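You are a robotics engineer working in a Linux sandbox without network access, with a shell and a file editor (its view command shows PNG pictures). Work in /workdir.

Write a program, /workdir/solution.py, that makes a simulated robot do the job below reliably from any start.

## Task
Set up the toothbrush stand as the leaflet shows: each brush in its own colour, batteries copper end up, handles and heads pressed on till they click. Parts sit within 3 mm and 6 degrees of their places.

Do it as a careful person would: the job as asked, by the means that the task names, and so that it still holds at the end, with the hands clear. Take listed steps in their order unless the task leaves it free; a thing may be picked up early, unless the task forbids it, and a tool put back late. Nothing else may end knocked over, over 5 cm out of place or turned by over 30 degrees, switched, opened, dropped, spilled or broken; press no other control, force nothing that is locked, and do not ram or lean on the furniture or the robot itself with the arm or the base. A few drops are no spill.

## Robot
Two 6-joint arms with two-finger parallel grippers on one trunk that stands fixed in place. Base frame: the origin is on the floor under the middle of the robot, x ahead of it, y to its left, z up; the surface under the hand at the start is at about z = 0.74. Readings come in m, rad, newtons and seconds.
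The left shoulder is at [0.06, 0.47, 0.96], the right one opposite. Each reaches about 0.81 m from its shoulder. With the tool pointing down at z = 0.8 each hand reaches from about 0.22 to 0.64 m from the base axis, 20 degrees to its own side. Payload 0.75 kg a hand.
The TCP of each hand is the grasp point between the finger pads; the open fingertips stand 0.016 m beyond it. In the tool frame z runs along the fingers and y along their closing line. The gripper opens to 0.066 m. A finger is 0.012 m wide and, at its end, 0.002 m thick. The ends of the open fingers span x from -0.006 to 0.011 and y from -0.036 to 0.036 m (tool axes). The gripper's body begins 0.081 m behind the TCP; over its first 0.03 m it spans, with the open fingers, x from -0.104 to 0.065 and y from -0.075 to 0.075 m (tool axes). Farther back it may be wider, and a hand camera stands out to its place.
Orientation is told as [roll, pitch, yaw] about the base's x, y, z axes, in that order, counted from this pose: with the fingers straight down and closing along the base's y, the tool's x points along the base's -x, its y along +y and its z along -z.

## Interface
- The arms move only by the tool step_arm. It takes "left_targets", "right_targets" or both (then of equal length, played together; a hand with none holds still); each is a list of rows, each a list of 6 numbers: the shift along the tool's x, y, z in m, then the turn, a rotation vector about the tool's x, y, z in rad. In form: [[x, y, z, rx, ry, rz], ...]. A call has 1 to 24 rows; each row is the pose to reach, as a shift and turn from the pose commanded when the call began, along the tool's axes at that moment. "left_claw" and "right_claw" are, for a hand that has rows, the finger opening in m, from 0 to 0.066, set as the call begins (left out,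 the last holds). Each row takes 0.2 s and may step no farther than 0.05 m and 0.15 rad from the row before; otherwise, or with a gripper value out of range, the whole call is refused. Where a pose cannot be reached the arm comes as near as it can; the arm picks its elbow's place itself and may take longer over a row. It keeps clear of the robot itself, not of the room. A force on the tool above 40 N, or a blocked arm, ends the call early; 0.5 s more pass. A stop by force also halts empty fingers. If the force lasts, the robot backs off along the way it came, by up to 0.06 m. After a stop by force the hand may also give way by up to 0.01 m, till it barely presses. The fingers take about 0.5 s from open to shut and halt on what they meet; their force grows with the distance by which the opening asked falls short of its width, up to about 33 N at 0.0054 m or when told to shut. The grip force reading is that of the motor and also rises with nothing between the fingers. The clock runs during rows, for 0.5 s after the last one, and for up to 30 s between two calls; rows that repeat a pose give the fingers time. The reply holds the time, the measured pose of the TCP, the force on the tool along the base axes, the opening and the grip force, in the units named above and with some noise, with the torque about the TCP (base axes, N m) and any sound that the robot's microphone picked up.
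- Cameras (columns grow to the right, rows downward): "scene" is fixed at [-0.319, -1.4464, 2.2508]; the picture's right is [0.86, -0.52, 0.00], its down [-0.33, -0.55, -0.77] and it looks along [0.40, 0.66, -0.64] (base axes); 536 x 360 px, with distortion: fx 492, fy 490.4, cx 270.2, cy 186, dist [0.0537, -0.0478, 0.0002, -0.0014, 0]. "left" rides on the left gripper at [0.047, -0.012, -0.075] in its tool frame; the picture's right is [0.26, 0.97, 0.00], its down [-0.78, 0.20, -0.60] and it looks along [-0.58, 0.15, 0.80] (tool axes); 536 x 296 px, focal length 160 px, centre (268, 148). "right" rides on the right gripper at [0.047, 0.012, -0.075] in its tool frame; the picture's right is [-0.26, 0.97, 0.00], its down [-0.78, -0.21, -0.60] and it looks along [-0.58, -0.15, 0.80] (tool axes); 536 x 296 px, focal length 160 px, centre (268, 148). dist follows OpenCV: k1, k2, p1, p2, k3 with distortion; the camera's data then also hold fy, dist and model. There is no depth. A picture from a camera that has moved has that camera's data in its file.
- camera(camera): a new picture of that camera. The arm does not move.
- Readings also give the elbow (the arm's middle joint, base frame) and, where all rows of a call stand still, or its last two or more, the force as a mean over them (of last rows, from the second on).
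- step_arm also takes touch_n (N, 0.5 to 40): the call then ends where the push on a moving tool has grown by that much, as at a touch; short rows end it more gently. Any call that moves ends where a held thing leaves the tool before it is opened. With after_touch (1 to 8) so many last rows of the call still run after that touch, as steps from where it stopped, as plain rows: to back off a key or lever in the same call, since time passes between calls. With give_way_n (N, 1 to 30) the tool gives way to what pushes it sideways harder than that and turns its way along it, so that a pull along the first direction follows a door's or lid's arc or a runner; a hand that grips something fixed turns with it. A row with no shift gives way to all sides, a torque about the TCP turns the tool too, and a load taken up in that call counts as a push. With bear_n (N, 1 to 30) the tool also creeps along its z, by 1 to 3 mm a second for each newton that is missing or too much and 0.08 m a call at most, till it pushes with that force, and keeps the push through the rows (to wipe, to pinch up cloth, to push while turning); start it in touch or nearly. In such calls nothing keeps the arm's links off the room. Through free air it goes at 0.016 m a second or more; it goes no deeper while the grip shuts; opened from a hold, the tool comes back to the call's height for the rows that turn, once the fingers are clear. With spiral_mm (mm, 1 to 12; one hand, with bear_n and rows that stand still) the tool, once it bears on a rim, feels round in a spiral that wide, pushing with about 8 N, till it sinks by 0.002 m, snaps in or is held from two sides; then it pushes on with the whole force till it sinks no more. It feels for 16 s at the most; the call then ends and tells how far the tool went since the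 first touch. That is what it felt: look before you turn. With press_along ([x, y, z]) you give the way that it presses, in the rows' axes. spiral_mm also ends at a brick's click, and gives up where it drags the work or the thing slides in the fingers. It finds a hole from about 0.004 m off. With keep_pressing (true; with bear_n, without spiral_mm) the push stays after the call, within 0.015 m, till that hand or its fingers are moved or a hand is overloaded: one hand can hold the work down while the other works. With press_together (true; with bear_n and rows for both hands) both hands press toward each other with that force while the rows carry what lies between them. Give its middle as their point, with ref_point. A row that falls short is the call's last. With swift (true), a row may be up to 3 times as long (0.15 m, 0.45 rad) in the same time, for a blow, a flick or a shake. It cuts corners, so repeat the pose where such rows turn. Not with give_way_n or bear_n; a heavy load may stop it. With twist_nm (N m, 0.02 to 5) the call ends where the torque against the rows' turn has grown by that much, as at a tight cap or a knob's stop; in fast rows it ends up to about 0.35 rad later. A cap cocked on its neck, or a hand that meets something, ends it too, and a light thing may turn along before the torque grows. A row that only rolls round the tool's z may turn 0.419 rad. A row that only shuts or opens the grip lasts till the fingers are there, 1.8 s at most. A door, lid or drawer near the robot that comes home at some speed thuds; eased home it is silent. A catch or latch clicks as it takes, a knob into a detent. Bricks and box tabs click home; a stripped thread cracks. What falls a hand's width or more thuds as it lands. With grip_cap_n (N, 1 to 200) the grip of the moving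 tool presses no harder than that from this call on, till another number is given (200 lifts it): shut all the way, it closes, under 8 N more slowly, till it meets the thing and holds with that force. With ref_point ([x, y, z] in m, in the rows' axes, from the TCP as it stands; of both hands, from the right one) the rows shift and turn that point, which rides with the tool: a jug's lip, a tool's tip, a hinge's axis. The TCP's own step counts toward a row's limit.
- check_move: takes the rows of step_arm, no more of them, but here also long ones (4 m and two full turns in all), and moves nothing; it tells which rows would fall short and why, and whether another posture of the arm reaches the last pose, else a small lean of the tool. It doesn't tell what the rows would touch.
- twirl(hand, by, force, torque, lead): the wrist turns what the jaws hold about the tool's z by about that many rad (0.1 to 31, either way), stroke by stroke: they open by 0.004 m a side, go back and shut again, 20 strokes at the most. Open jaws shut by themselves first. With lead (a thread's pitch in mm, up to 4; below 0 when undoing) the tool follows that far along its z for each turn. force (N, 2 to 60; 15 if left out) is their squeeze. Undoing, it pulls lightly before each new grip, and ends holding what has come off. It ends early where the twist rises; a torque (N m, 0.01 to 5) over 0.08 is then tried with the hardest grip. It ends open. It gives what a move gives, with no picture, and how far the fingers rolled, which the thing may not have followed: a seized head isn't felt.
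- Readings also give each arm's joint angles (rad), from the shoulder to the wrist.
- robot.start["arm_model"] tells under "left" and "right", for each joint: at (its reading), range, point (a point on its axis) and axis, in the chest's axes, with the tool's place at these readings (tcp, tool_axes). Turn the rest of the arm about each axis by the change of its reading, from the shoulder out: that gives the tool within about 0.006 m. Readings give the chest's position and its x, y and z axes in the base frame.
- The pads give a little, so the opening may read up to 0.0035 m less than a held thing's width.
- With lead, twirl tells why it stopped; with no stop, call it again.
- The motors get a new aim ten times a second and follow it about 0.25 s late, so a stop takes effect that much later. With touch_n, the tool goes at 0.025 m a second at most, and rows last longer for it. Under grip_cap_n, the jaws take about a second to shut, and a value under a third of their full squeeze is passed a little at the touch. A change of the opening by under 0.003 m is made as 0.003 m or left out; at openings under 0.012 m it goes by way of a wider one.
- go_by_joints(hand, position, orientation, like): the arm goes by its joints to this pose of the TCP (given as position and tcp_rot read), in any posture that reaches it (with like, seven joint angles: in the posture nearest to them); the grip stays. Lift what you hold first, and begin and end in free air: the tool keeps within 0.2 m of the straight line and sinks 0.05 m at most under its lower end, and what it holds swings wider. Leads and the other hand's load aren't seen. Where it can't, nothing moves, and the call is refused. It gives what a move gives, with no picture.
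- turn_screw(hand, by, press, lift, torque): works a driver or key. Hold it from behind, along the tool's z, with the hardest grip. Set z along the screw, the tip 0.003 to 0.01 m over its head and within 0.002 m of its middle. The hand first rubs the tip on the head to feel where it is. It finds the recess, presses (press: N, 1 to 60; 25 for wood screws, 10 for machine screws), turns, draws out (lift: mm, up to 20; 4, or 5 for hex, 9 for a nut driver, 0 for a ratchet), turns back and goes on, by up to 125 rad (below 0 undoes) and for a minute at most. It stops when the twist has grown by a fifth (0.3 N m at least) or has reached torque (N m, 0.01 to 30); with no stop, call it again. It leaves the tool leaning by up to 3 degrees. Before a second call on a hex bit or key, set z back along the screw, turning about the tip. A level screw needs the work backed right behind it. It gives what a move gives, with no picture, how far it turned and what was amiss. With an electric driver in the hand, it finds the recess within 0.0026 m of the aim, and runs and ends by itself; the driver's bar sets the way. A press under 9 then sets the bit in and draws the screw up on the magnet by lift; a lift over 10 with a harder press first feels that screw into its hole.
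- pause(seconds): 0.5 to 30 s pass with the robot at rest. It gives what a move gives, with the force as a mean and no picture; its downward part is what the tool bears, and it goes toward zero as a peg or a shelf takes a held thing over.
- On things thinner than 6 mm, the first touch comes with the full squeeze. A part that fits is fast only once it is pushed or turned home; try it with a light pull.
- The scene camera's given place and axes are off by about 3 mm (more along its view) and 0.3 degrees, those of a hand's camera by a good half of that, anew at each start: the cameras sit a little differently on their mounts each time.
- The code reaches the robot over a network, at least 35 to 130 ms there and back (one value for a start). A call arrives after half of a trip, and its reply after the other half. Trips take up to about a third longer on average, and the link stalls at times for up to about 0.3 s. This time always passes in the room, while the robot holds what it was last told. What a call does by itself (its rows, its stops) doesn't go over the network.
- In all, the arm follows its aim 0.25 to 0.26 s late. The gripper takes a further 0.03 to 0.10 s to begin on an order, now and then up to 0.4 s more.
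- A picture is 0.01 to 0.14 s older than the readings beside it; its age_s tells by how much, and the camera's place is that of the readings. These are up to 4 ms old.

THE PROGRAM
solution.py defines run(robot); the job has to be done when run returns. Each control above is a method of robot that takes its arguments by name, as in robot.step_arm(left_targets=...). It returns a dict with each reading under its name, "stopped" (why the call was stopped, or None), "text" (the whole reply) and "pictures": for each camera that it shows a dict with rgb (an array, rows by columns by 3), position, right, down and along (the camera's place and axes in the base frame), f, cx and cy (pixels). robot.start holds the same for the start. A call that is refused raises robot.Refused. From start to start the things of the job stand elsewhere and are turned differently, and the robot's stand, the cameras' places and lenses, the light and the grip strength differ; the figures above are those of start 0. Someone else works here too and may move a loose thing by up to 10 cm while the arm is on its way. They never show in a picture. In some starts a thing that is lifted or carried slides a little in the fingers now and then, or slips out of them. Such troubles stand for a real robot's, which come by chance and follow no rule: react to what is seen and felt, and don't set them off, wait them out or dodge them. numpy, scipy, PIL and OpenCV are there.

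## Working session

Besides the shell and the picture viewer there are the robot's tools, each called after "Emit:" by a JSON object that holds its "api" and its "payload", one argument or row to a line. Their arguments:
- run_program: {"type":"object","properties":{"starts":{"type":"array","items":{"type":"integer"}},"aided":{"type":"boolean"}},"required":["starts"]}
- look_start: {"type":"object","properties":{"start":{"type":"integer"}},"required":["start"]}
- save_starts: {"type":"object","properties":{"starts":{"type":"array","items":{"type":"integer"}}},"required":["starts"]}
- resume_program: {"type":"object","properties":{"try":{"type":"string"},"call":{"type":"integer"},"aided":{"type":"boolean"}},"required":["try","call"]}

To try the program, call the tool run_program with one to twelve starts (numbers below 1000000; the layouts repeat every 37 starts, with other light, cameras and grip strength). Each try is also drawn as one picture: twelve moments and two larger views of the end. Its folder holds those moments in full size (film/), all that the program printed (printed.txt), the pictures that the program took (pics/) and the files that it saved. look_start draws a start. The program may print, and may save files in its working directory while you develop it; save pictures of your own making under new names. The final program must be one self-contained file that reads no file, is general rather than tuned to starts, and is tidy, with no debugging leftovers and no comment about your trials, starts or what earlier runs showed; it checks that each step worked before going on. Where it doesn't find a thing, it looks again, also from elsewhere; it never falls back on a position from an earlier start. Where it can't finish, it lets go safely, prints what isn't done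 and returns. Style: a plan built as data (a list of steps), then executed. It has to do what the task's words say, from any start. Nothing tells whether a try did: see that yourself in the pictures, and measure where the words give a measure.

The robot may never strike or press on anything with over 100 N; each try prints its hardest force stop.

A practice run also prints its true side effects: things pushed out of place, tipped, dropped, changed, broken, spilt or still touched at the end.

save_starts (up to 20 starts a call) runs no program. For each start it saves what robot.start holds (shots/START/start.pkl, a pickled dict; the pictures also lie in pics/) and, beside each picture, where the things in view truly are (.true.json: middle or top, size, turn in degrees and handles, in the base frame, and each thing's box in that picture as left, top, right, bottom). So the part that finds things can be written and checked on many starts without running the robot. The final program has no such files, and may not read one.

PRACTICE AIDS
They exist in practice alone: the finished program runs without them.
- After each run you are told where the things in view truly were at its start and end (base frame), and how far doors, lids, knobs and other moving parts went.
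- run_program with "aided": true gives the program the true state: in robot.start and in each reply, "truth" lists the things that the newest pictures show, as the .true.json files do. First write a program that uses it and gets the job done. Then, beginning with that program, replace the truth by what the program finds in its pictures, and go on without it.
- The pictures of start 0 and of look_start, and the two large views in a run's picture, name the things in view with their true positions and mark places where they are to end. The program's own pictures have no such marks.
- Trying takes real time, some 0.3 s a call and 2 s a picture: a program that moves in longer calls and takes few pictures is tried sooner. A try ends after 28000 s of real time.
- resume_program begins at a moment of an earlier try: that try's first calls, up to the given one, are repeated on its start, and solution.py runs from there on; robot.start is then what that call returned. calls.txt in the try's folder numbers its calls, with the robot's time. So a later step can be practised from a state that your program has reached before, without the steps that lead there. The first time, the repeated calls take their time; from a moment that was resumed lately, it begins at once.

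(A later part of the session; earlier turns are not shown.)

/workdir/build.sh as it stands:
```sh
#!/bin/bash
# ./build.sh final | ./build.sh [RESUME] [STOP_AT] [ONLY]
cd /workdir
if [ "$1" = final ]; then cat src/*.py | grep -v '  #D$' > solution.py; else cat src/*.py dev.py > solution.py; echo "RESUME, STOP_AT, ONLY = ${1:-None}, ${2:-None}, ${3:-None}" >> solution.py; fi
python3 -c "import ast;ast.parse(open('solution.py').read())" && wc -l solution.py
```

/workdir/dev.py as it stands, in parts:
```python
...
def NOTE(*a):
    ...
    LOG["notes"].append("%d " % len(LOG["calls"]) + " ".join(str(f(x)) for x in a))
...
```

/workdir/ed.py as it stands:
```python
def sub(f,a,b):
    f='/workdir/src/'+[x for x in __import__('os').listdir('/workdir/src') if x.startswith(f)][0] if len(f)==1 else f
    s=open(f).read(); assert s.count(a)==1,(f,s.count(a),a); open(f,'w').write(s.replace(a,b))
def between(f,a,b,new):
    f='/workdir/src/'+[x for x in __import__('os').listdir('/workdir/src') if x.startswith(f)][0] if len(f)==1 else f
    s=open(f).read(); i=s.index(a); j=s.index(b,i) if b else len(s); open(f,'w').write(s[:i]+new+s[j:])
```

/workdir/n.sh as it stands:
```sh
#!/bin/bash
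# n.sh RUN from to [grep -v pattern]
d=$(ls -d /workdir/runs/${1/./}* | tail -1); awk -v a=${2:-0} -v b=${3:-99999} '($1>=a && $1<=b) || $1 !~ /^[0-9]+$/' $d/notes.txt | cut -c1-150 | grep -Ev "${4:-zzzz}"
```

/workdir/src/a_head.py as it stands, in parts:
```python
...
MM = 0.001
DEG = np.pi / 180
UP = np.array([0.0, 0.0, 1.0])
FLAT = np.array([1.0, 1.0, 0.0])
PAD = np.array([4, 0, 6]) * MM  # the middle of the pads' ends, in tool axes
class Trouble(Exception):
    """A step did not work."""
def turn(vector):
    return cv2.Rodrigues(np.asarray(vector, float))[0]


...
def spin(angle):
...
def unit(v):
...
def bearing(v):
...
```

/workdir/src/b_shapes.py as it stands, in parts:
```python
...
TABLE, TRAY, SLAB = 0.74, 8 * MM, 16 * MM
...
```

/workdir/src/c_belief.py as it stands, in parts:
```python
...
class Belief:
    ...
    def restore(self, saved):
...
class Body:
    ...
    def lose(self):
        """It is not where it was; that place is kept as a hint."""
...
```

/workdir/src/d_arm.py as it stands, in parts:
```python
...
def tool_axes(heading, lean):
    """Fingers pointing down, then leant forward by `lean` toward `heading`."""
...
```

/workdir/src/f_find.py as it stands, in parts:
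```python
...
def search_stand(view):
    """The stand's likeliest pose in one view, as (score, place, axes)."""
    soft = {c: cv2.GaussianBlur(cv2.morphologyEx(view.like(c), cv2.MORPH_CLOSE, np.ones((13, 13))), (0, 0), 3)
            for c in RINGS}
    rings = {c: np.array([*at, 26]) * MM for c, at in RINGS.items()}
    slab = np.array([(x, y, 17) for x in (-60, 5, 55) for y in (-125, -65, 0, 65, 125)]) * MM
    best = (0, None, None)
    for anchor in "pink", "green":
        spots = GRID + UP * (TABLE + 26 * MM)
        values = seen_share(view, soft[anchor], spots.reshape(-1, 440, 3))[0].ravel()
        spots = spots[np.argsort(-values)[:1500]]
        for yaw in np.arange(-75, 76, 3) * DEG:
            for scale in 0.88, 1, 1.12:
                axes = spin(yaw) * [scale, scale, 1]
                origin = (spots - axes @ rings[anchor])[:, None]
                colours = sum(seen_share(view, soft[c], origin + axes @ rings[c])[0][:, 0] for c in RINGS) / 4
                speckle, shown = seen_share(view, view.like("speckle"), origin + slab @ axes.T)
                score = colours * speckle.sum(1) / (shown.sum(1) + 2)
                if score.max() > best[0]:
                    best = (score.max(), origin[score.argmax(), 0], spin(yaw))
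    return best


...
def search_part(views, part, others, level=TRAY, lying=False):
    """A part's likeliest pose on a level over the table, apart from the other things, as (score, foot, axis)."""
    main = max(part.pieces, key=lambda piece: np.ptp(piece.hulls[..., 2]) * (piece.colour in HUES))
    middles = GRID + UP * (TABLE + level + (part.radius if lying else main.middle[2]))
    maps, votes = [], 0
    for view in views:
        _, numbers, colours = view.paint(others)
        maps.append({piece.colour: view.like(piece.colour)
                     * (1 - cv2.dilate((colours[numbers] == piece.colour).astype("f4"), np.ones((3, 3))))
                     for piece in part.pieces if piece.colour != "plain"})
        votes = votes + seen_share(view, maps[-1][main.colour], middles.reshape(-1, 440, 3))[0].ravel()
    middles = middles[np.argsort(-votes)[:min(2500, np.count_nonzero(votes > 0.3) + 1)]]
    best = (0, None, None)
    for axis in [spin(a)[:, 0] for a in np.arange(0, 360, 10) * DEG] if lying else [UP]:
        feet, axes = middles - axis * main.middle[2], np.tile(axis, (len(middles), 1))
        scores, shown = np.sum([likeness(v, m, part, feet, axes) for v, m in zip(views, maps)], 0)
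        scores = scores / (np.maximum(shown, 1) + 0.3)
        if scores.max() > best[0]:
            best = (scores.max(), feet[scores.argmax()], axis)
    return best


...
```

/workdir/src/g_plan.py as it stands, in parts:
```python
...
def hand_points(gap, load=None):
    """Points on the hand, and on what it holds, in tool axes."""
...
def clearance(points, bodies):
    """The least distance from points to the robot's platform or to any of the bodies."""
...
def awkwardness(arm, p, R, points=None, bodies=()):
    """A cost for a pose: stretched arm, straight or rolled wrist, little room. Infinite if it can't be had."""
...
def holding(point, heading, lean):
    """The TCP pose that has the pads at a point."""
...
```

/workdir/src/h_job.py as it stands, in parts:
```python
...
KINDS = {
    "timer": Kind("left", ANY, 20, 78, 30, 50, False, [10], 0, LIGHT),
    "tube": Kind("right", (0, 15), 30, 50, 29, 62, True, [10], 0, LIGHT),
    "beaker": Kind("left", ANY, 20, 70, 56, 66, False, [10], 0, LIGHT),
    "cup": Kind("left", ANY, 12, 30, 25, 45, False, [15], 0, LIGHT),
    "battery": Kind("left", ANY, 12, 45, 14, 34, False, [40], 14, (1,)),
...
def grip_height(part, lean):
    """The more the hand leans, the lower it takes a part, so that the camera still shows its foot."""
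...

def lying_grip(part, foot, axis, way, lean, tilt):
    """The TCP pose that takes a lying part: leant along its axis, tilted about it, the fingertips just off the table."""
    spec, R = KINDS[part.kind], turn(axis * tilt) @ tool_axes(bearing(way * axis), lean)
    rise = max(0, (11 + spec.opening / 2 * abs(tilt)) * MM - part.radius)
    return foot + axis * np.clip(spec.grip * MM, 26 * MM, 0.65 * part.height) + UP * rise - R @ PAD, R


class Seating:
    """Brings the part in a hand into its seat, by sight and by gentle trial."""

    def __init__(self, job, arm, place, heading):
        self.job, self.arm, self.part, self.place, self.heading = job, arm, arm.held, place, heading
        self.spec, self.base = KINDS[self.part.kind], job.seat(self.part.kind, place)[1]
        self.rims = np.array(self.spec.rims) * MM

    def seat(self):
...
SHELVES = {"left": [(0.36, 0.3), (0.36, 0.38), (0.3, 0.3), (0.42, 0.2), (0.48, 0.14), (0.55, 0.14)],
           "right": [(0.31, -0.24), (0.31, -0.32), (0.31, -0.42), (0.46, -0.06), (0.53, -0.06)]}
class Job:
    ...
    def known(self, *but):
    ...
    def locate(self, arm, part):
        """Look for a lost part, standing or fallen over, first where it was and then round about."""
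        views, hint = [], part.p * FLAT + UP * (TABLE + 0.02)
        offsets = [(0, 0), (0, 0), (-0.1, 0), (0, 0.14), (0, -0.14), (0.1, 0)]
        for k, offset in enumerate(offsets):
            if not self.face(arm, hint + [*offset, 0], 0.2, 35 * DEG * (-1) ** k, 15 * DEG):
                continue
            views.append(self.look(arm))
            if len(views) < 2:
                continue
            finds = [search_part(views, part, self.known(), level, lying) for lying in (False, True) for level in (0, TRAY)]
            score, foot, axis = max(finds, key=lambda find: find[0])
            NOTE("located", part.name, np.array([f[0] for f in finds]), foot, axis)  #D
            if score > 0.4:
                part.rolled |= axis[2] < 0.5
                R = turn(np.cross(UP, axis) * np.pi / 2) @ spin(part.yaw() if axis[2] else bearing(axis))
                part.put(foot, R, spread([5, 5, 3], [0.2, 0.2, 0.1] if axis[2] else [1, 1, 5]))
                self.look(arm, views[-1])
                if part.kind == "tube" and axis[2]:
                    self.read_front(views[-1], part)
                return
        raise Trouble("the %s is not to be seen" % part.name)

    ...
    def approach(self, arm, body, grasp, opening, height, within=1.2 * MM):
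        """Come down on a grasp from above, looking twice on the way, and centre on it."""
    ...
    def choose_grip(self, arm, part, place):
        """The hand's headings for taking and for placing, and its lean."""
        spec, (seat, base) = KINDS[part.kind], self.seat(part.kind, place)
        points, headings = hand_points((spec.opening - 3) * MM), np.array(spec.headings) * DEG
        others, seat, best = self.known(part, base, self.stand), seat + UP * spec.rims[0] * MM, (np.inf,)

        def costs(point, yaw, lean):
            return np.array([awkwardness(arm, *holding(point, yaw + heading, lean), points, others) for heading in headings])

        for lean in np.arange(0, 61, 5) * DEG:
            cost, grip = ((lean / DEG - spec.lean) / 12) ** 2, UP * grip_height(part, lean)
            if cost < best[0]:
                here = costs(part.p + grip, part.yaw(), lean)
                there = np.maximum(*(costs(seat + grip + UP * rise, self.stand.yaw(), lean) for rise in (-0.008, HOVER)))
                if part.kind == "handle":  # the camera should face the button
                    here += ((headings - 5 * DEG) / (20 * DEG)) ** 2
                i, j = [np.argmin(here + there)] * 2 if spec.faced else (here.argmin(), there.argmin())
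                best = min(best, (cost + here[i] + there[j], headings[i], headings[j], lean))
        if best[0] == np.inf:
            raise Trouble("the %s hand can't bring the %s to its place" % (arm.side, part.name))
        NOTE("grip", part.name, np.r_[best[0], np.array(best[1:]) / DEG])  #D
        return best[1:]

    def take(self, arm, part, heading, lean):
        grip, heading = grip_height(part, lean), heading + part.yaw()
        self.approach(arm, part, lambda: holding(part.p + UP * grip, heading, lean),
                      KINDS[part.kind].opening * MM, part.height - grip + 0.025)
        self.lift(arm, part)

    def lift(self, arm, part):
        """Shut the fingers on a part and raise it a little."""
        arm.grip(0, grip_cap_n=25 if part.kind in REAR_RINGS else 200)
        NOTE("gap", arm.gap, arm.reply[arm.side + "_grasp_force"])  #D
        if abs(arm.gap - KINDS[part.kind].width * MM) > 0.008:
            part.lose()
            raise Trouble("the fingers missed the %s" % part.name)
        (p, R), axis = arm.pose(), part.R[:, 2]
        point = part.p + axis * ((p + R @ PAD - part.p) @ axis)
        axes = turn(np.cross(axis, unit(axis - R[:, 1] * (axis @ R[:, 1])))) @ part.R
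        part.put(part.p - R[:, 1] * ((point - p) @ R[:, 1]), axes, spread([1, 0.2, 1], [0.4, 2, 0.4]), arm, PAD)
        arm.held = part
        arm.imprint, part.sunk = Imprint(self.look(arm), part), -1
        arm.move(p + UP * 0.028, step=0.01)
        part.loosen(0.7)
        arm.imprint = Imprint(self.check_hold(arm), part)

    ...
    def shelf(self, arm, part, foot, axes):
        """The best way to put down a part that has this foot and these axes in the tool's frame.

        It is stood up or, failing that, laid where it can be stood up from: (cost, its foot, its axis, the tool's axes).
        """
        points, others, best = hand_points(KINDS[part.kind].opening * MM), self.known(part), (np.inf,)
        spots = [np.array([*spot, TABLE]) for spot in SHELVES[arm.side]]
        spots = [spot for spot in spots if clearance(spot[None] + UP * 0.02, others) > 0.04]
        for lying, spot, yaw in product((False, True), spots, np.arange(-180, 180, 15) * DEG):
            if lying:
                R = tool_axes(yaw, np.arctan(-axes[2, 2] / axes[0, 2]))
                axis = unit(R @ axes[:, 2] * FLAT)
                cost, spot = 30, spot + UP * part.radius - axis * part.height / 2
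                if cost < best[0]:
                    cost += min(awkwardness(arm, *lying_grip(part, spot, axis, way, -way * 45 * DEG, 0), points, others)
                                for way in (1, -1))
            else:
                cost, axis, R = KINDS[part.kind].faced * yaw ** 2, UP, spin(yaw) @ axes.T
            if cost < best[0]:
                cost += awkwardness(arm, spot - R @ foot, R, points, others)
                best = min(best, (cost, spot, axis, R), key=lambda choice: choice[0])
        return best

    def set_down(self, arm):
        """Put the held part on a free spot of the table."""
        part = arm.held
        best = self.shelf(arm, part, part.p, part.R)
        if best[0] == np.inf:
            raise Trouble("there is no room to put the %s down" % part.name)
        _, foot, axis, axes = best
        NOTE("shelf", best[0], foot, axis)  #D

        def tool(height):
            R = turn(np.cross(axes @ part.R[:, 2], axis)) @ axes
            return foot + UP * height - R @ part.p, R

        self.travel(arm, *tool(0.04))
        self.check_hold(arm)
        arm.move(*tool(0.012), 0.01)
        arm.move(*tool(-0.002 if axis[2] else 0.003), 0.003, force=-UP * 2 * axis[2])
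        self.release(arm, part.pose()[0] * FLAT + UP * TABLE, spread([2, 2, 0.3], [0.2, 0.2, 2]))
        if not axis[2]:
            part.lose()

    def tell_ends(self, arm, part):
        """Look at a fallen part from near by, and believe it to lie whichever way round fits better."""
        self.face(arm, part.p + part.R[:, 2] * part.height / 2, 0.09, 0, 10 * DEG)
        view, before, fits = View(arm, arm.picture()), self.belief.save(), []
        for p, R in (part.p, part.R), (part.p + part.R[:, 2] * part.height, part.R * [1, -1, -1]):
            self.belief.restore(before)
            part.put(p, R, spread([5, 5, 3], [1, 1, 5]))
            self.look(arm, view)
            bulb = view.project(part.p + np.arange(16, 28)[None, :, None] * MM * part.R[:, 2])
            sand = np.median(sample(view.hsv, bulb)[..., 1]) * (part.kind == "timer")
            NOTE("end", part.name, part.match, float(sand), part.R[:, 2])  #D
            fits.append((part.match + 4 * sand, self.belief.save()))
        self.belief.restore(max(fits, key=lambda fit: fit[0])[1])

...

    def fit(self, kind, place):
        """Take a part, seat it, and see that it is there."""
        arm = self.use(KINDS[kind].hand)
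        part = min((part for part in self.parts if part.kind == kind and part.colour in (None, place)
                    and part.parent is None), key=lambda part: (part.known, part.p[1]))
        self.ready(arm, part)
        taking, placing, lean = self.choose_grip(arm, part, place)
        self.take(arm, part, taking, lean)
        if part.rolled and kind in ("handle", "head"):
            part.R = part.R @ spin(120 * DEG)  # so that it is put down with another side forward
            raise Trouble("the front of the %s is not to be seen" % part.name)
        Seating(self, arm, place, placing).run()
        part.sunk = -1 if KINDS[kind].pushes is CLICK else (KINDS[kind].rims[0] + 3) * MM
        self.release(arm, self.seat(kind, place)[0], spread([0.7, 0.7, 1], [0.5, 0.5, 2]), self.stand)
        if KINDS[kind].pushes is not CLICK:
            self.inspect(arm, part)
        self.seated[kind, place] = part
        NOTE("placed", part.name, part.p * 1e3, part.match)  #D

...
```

```bash
cd /workdir && cat > e2.py <<'EOF'
from ed import *
between('h','def lying_grip(','class Seating','''def any_grip(part, heading, lean, tilt=0.0):
    """The TCP pose that takes a part, with the hand's heading counted from the part's.

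    Over a lying part the hand leans along its axis and tilts about it, the fingertips just off the table.
    """
    spec, axis = KINDS[part.kind], part.R[:, 2]
    if axis[2] > 0.5:
        return holding(part.p + UP * grip_height(part, lean), part.yaw() + heading, lean)
    R = turn(axis * tilt) @ tool_axes(bearing(axis) + heading, lean)
    rise = max(0, (11 + spec.opening / 2 * abs(tilt)) * MM - part.radius)
    return part.p + axis * np.clip(spec.grip * MM, 26 * MM, 0.65 * part.height) + UP * rise - R @ PAD, R


''')
between('h','        if best[0] == np.inf:\n            raise Trouble("the %s hand can\'t bring','    def lift(','''        NOTE("grip", part.name, np.r_[best[0], np.array(best[1:]) / DEG])  #D
        return best[1:]

    def take(self, arm, part, *grip):
        """Come down on a part and lift it."""
        above = part.height - grip_height(part, grip[1]) if part.R[2, 2] > 0.5 else part.radius
        self.approach(arm, part, lambda: any_grip(part, *grip), KINDS[part.kind].opening * MM, above + 0.025)
        self.lift(arm, part)

''')
sub('h','''"""The hand's headings for taking and for placing, and its lean."""''','''"""The hand's headings for taking and for placing, and its lean; nothing if no grip serves both."""''')
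between('h','        It is stood up or, failing that','    def set_down(','''        It is stood up or, failing that, laid with its top toward the arm: (cost, its foot, its axis, the tool's axes).
        """
        points, others, best = hand_points(KINDS[part.kind].opening * MM), self.known(part), (np.inf,)
        spots = [np.array([*spot, TABLE]) for spot in SHELVES[arm.side]]
        spots = [spot for spot in spots if clearance(spot[None] + UP * 0.02, others) > 0.04]
        for lying, spot, yaw in product((False, True), spots, np.arange(-180, 180, 15) * DEG):
            if lying:
                R = tool_axes(yaw, np.arctan(-axes[2, 2] / axes[0, 2]))
                axis = unit(R @ axes[:, 2] * FLAT)
                cost, spot = 50 + 20 * axis @ unit(spot - arm.shoulder), spot + UP * part.radius - axis * part.height / 2
            else:
                cost, axis, R = KINDS[part.kind].faced * 4 * yaw ** 2, UP, spin(yaw) @ axes.T
            for height in 0, 0.04:
                cost += awkwardness(arm, spot + UP * height - R @ foot, R, points, others) if cost < best[0] else 0
            best = min(best, (cost, spot, axis, R), key=lambda choice: choice[0])
        return best

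''')
between('h','        self.belief.restore(max(fits','    def fit(self','''        rating, belief = max(fits, key=lambda fit: fit[0])
        self.belief.restore(belief)
        if rating < 0.45:
            part.lose()

    def shelve(self, arm, part):
        """Take a part that lies or stands badly, in whatever way the hand can, and put it down better."""
        points, others, best = hand_points(KINDS[part.kind].opening * MM), self.known(part), (np.inf,)
        if part.R[2, 2] > 0.5:
            grips = product(range(-180, 180, 15), range(0, 61, 15), [0])
        else:
            grips = product((0, 180), range(-60, 61, 15), [0, 15, -15] if part.radius > 0.01 else [0])
        for grip in np.array(list(grips)) * DEG:
            p, R = any_grip(part, *grip)
            cost = awkwardness(arm, p, R, points, others) + 10 * abs(grip[2])
            if cost < best[0]:
                cost += self.shelf(arm, part, (part.p - p) @ R, R.T @ part.R)[0]
                best = min(best, (cost, grip), key=lambda choice: choice[0])
        if best[0] == np.inf:
            part.lose()
            raise Trouble("the %s is where the hand can't take it" % part.name)
        NOTE("shelve", part.name, best[0], best[1] / DEG)  #D
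        self.take(arm, part, *best[1])
        self.set_down(arm)

    def ready(self, arm, part, place):
        """Have a part stand where it is known to be and can be taken to its place from; tell the grip."""
        for _ in range(5):
            if not part.known:
                self.locate(arm, part)
            if part.R[2, 2] < 0.5:
                self.tell_ends(arm, part)
            elif grip := self.choose_grip(arm, part, place):
                return grip
            if part.known:
                self.shelve(arm, part)
        raise Trouble("the %s can't be stood within reach" % part.name)

''')
sub('h','''        self.ready(arm, part)
        taking, placing, lean = self.choose_grip(arm, part, place)
''','''        taking, placing, lean = self.ready(arm, part, place)
''')
sub('h','''            if score > 0.4:
                part.rolled''','''            if score > (0.4 if axis[2] else 0.44 - 0.025 * k):
                part.rolled''')
sub('h','and believe it to lie whichever way round fits better."""','and believe it to lie whichever way round fits, if any."""')
EOF
python3 e2.py; python3 --version; grep -n "def locate(self, arm" -A24 src/h_job.py; grep -n "def search_part" -A22 src/f_find.py | head -5
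```

```text
Python 3.13.15
282:    def locate(self, arm, part):
283-        """Look for a lost part, standing or fallen over, first where it was and then round about."""
284-        views, hint = [], part.p * FLAT + UP * (TABLE + 0.02)
285-        offsets = [(0, 0), (0, 0), (-0.1, 0), (0, 0.14), (0, -0.14), (0.1, 0)]
286-        for k, offset in enumerate(offsets):
287-            if not self.face(arm, hint + [*offset, 0], 0.2, 35 * DEG * (-1) ** k, 15 * DEG):
288-                continue
289-            views.append(self.look(arm))
290-            if len(views) < 2:
291-                continue
292-            finds = [search_part(views, part, self.known(), level, lying) for lying in (False, True) for level in (0, TRAY)]
293-            score, foot, axis = max(finds, key=lambda find: find[0])
294-            NOTE("located", part.name, np.array([f[0] for f in finds]), foot, axis)  #D
295-            if score > (0.4 if axis[2] else 0.44 - 0.025 * k):
296-                part.rolled |= axis[2] < 0.5
297-                R = turn(np.cross(UP, axis) * np.pi / 2) @ spin(part.yaw() if axis[2] else bearing(axis))
298-                part.put(foot, R, spread([5, 5, 3], [0.2, 0.2, 0.1] if axis[2] else [1, 1, 5]))
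299-                self.look(arm, views[-1])
300-                if part.kind == "tube" and axis[2]:
301-                    self.read_front(views[-1], part)
302-                return
303-        raise Trouble("the %s is not to be seen" % part.name)
304-
305-    # ---- moving the stand
306-
70:def search_part(views, part, others, level=TRAY, lying=False):
71-    """A part's likeliest pose on a level over the table, apart from the other things, as (score, foot, axis)."""
72-    main = max(part.pieces, key=lambda piece: np.ptp(piece.hulls[..., 2]) * (piece.colour in HUES))
73-    middles = GRID + UP * (TABLE + level + (part.radius if lying else main.middle[2]))
74-    maps, votes = [], 0
```

```bash
cd /workdir && cat > e2.py <<'EOF'
from ed import *
sub('f','''    best = (0, None, None)
    for axis in''','''    best = (0, None, UP)
    for axis in''')
sub('f','''        scores = scores / (np.maximum(shown, 1) + 0.3)
''','''        scores = scores / (np.maximum(shown, 1) + 0.3) - 0.2 * lying * np.hypot(*(feet - part.p).T[:2])
''')
sub('h','0.44 - 0.025 * k','0.42 - 0.025 * k')
EOF
python3 e2.py; rm DROP; ./build.sh "('029_start72',408)" "('drag','right')"
```

```text
1684 solution.py
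```

Emit:
{"api": "resume_program", "payload": {
  "try": "029_start72",
  "call": 408,
  "aided": true
}}

```text
start 72: the program ran to its end; ended at 756 s after 84 calls; force stops 0; side effects: none; picture: runs/030_start72/film.png
truly, at the start (base frame, m): toothbrush stand middle [0.574, 0.047, 0.755], turned -83.0 degrees; sand timer middle [0.752, 0.328, 0.79], turned -84.0 degrees; mint toothpaste tube middle [0.64, -0.28, 0.81], turned -90.0 degrees; rinsing beaker middle [0.74, 0.442, 0.788], turned -84.0 degrees; battery cup middle [0.64, 0.343, 0.769], turned -84.0 degrees; toothbrush battery middle [0.536, 0.46, 0.773], turned -84.0 degrees; battery cup middle [0.626, 0.47, 0.769], turned -84.0 degrees; toothbrush battery middle [0.543, 0.397, 0.773], turned -84.0 degrees; battery cup middle [0.647, 0.28, 0.769], turned -84.0 degrees; toothbrush battery middle [0.551, 0.333, 0.773], turned -84.0 degrees; battery cup middle [0.633, 0.407, 0.769], turned -84.0 degrees; toothbrush battery middle [0.558, 0.27, 0.773], turned -84.0 degrees; brush handle middle [0.535, -0.248, 0.8], turned -90.0 degrees; brush head middle [0.428, -0.376, 0.785], turned -90.0 degrees; brush handle middle [0.535, -0.376, 0.8], turned -90.0 degrees; brush head middle [0.428, -0.312, 0.785], turned -90.0 degrees
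truly, at the end (base frame, m): toothbrush stand middle [0.333, 0.04, 0.755], turned -84.0 degrees; sand timer middle [0.355, 0.133, 0.798], turned -63.0 degrees; mint toothpaste tube middle [0.364, 0.049, 0.818], turned -85.0 degrees; rinsing beaker middle [0.371, -0.044, 0.796], turned -104.0 degrees; battery cup middle [0.284, 0.133, 0.777], turned -47.0 degrees; toothbrush battery middle [0.284, 0.133, 0.785], turned -78.0 degrees; battery cup middle [0.291, 0.069, 0.777], turned -112.0 degrees; toothbrush battery middle [0.291, 0.069, 0.785], turned -116.0 degrees; battery cup middle [0.298, 0.004, 0.777], turned -93.0 degrees; battery cup middle [0.305, -0.06, 0.777], turned -110.0 degrees; brush handle middle [0.535, -0.248, 0.8], turned -90.0 degrees; brush head middle [0.427, -0.376, 0.785], turned -90.0 degrees; brush handle middle [0.534, -0.376, 0.8], turned -90.0 degrees; brush handle middle [0.535, -0.184, 0.8], turned -90.0 degrees; brush head middle [0.428, -0.184, 0.785], turned -90.0 degrees; brush board middle [0.54, -0.28, 0.752], turned -90.0 degrees
```

```bash
cd /workdir && ./n.sh 030 0 9999 'snap|expect| over |approach miss|gap'
```

```text
408 == fit battery green
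408 grip battery [0.0, -15.0, -75.0, 10.0]
423 slip 0.9230752 0.0 0
423 held [10.0, -0.7, 50.4] 8.8 0.781
426 slip 0.5309762 0.0 -1
426 held [10.2, -0.7, 50.4] 8.7 0.676
430 slip 0.7636905 0.0 0
430 held [10.8, -0.7, 50.3] 9.5 0.779
430 hover [-1.2, 1.9, 41.5] 0.779
431 down [1.4, -1.0, 31.2] [0.0, 0.0, 0.0]
433 push 1 [1.2, -0.5, 11.5] [-1.8, 2.1, 2.9] 
437 placed battery [-37.8, -33.2, 18.5] 0.996
437 == fit battery pink
437 grip battery [0.1, -30.0, -60.0, 10.0]
450 slip 0.9343393 0.0 0
450 held [10.7, -0.1, 49.8] 9.4 0.825
453 slip 0.5625035 1.5 -3
453 held [9.3, -0.2, 51.9] 6.9 0.765
457 slip 0.82324135 0.0 0
457 held [9.4, -0.1, 51.9] 6.9 0.75
457 hover [0.3, -0.2, 43.2] 0.75
458 down [-0.9, 0.6, 30.9] [0.0, 0.0, 0.0]
460 push 1 [-0.4, 0.3, 14.3] [3.5, -3.5, 3.7] 
464 placed battery [-38.2, 32.8, 18.3] 0.999
464 == fit battery blue
464 grip battery [0.2, -30.0, -30.0, 10.0]
477 slip 0.91822714 0.0 0
477 held [11.7, 0.1, 50.0] 11.2 0.786
480 slip 0.7701008 0.0 0
480 held [11.6, 0.0, 50.1] 11.2 0.722
484 slip 0.836849 0.0 0
484 held [11.6, 0.0, 50.1] 11.2 0.611
484 hover [0.4, -1.0, 44.1] 0.611
485 down [1.1, -1.0, 32.5] [0.0, 0.0, 0.0]
487 push 1 [1.0, -0.6, 12.8] [-3.8, 6.0, 3.0] 
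491 placed battery [-38.2, 97.2, 18.5] 1.0
491 == drag right
491 real 92.4 cpu 9.6
```

```bash
cd /workdir; ls DROP 2>&1; ./build.sh && rm -rf old/src_031 && cp -r src old/src_031; tail -1 solution.py; ls runs | tail -3
```

```text
ls: cannot access 'DROP': No such file or directory
1684 solution.py
RESUME, STOP_AT, ONLY = None, None, None
029_start78
029_start79
030_start72
```

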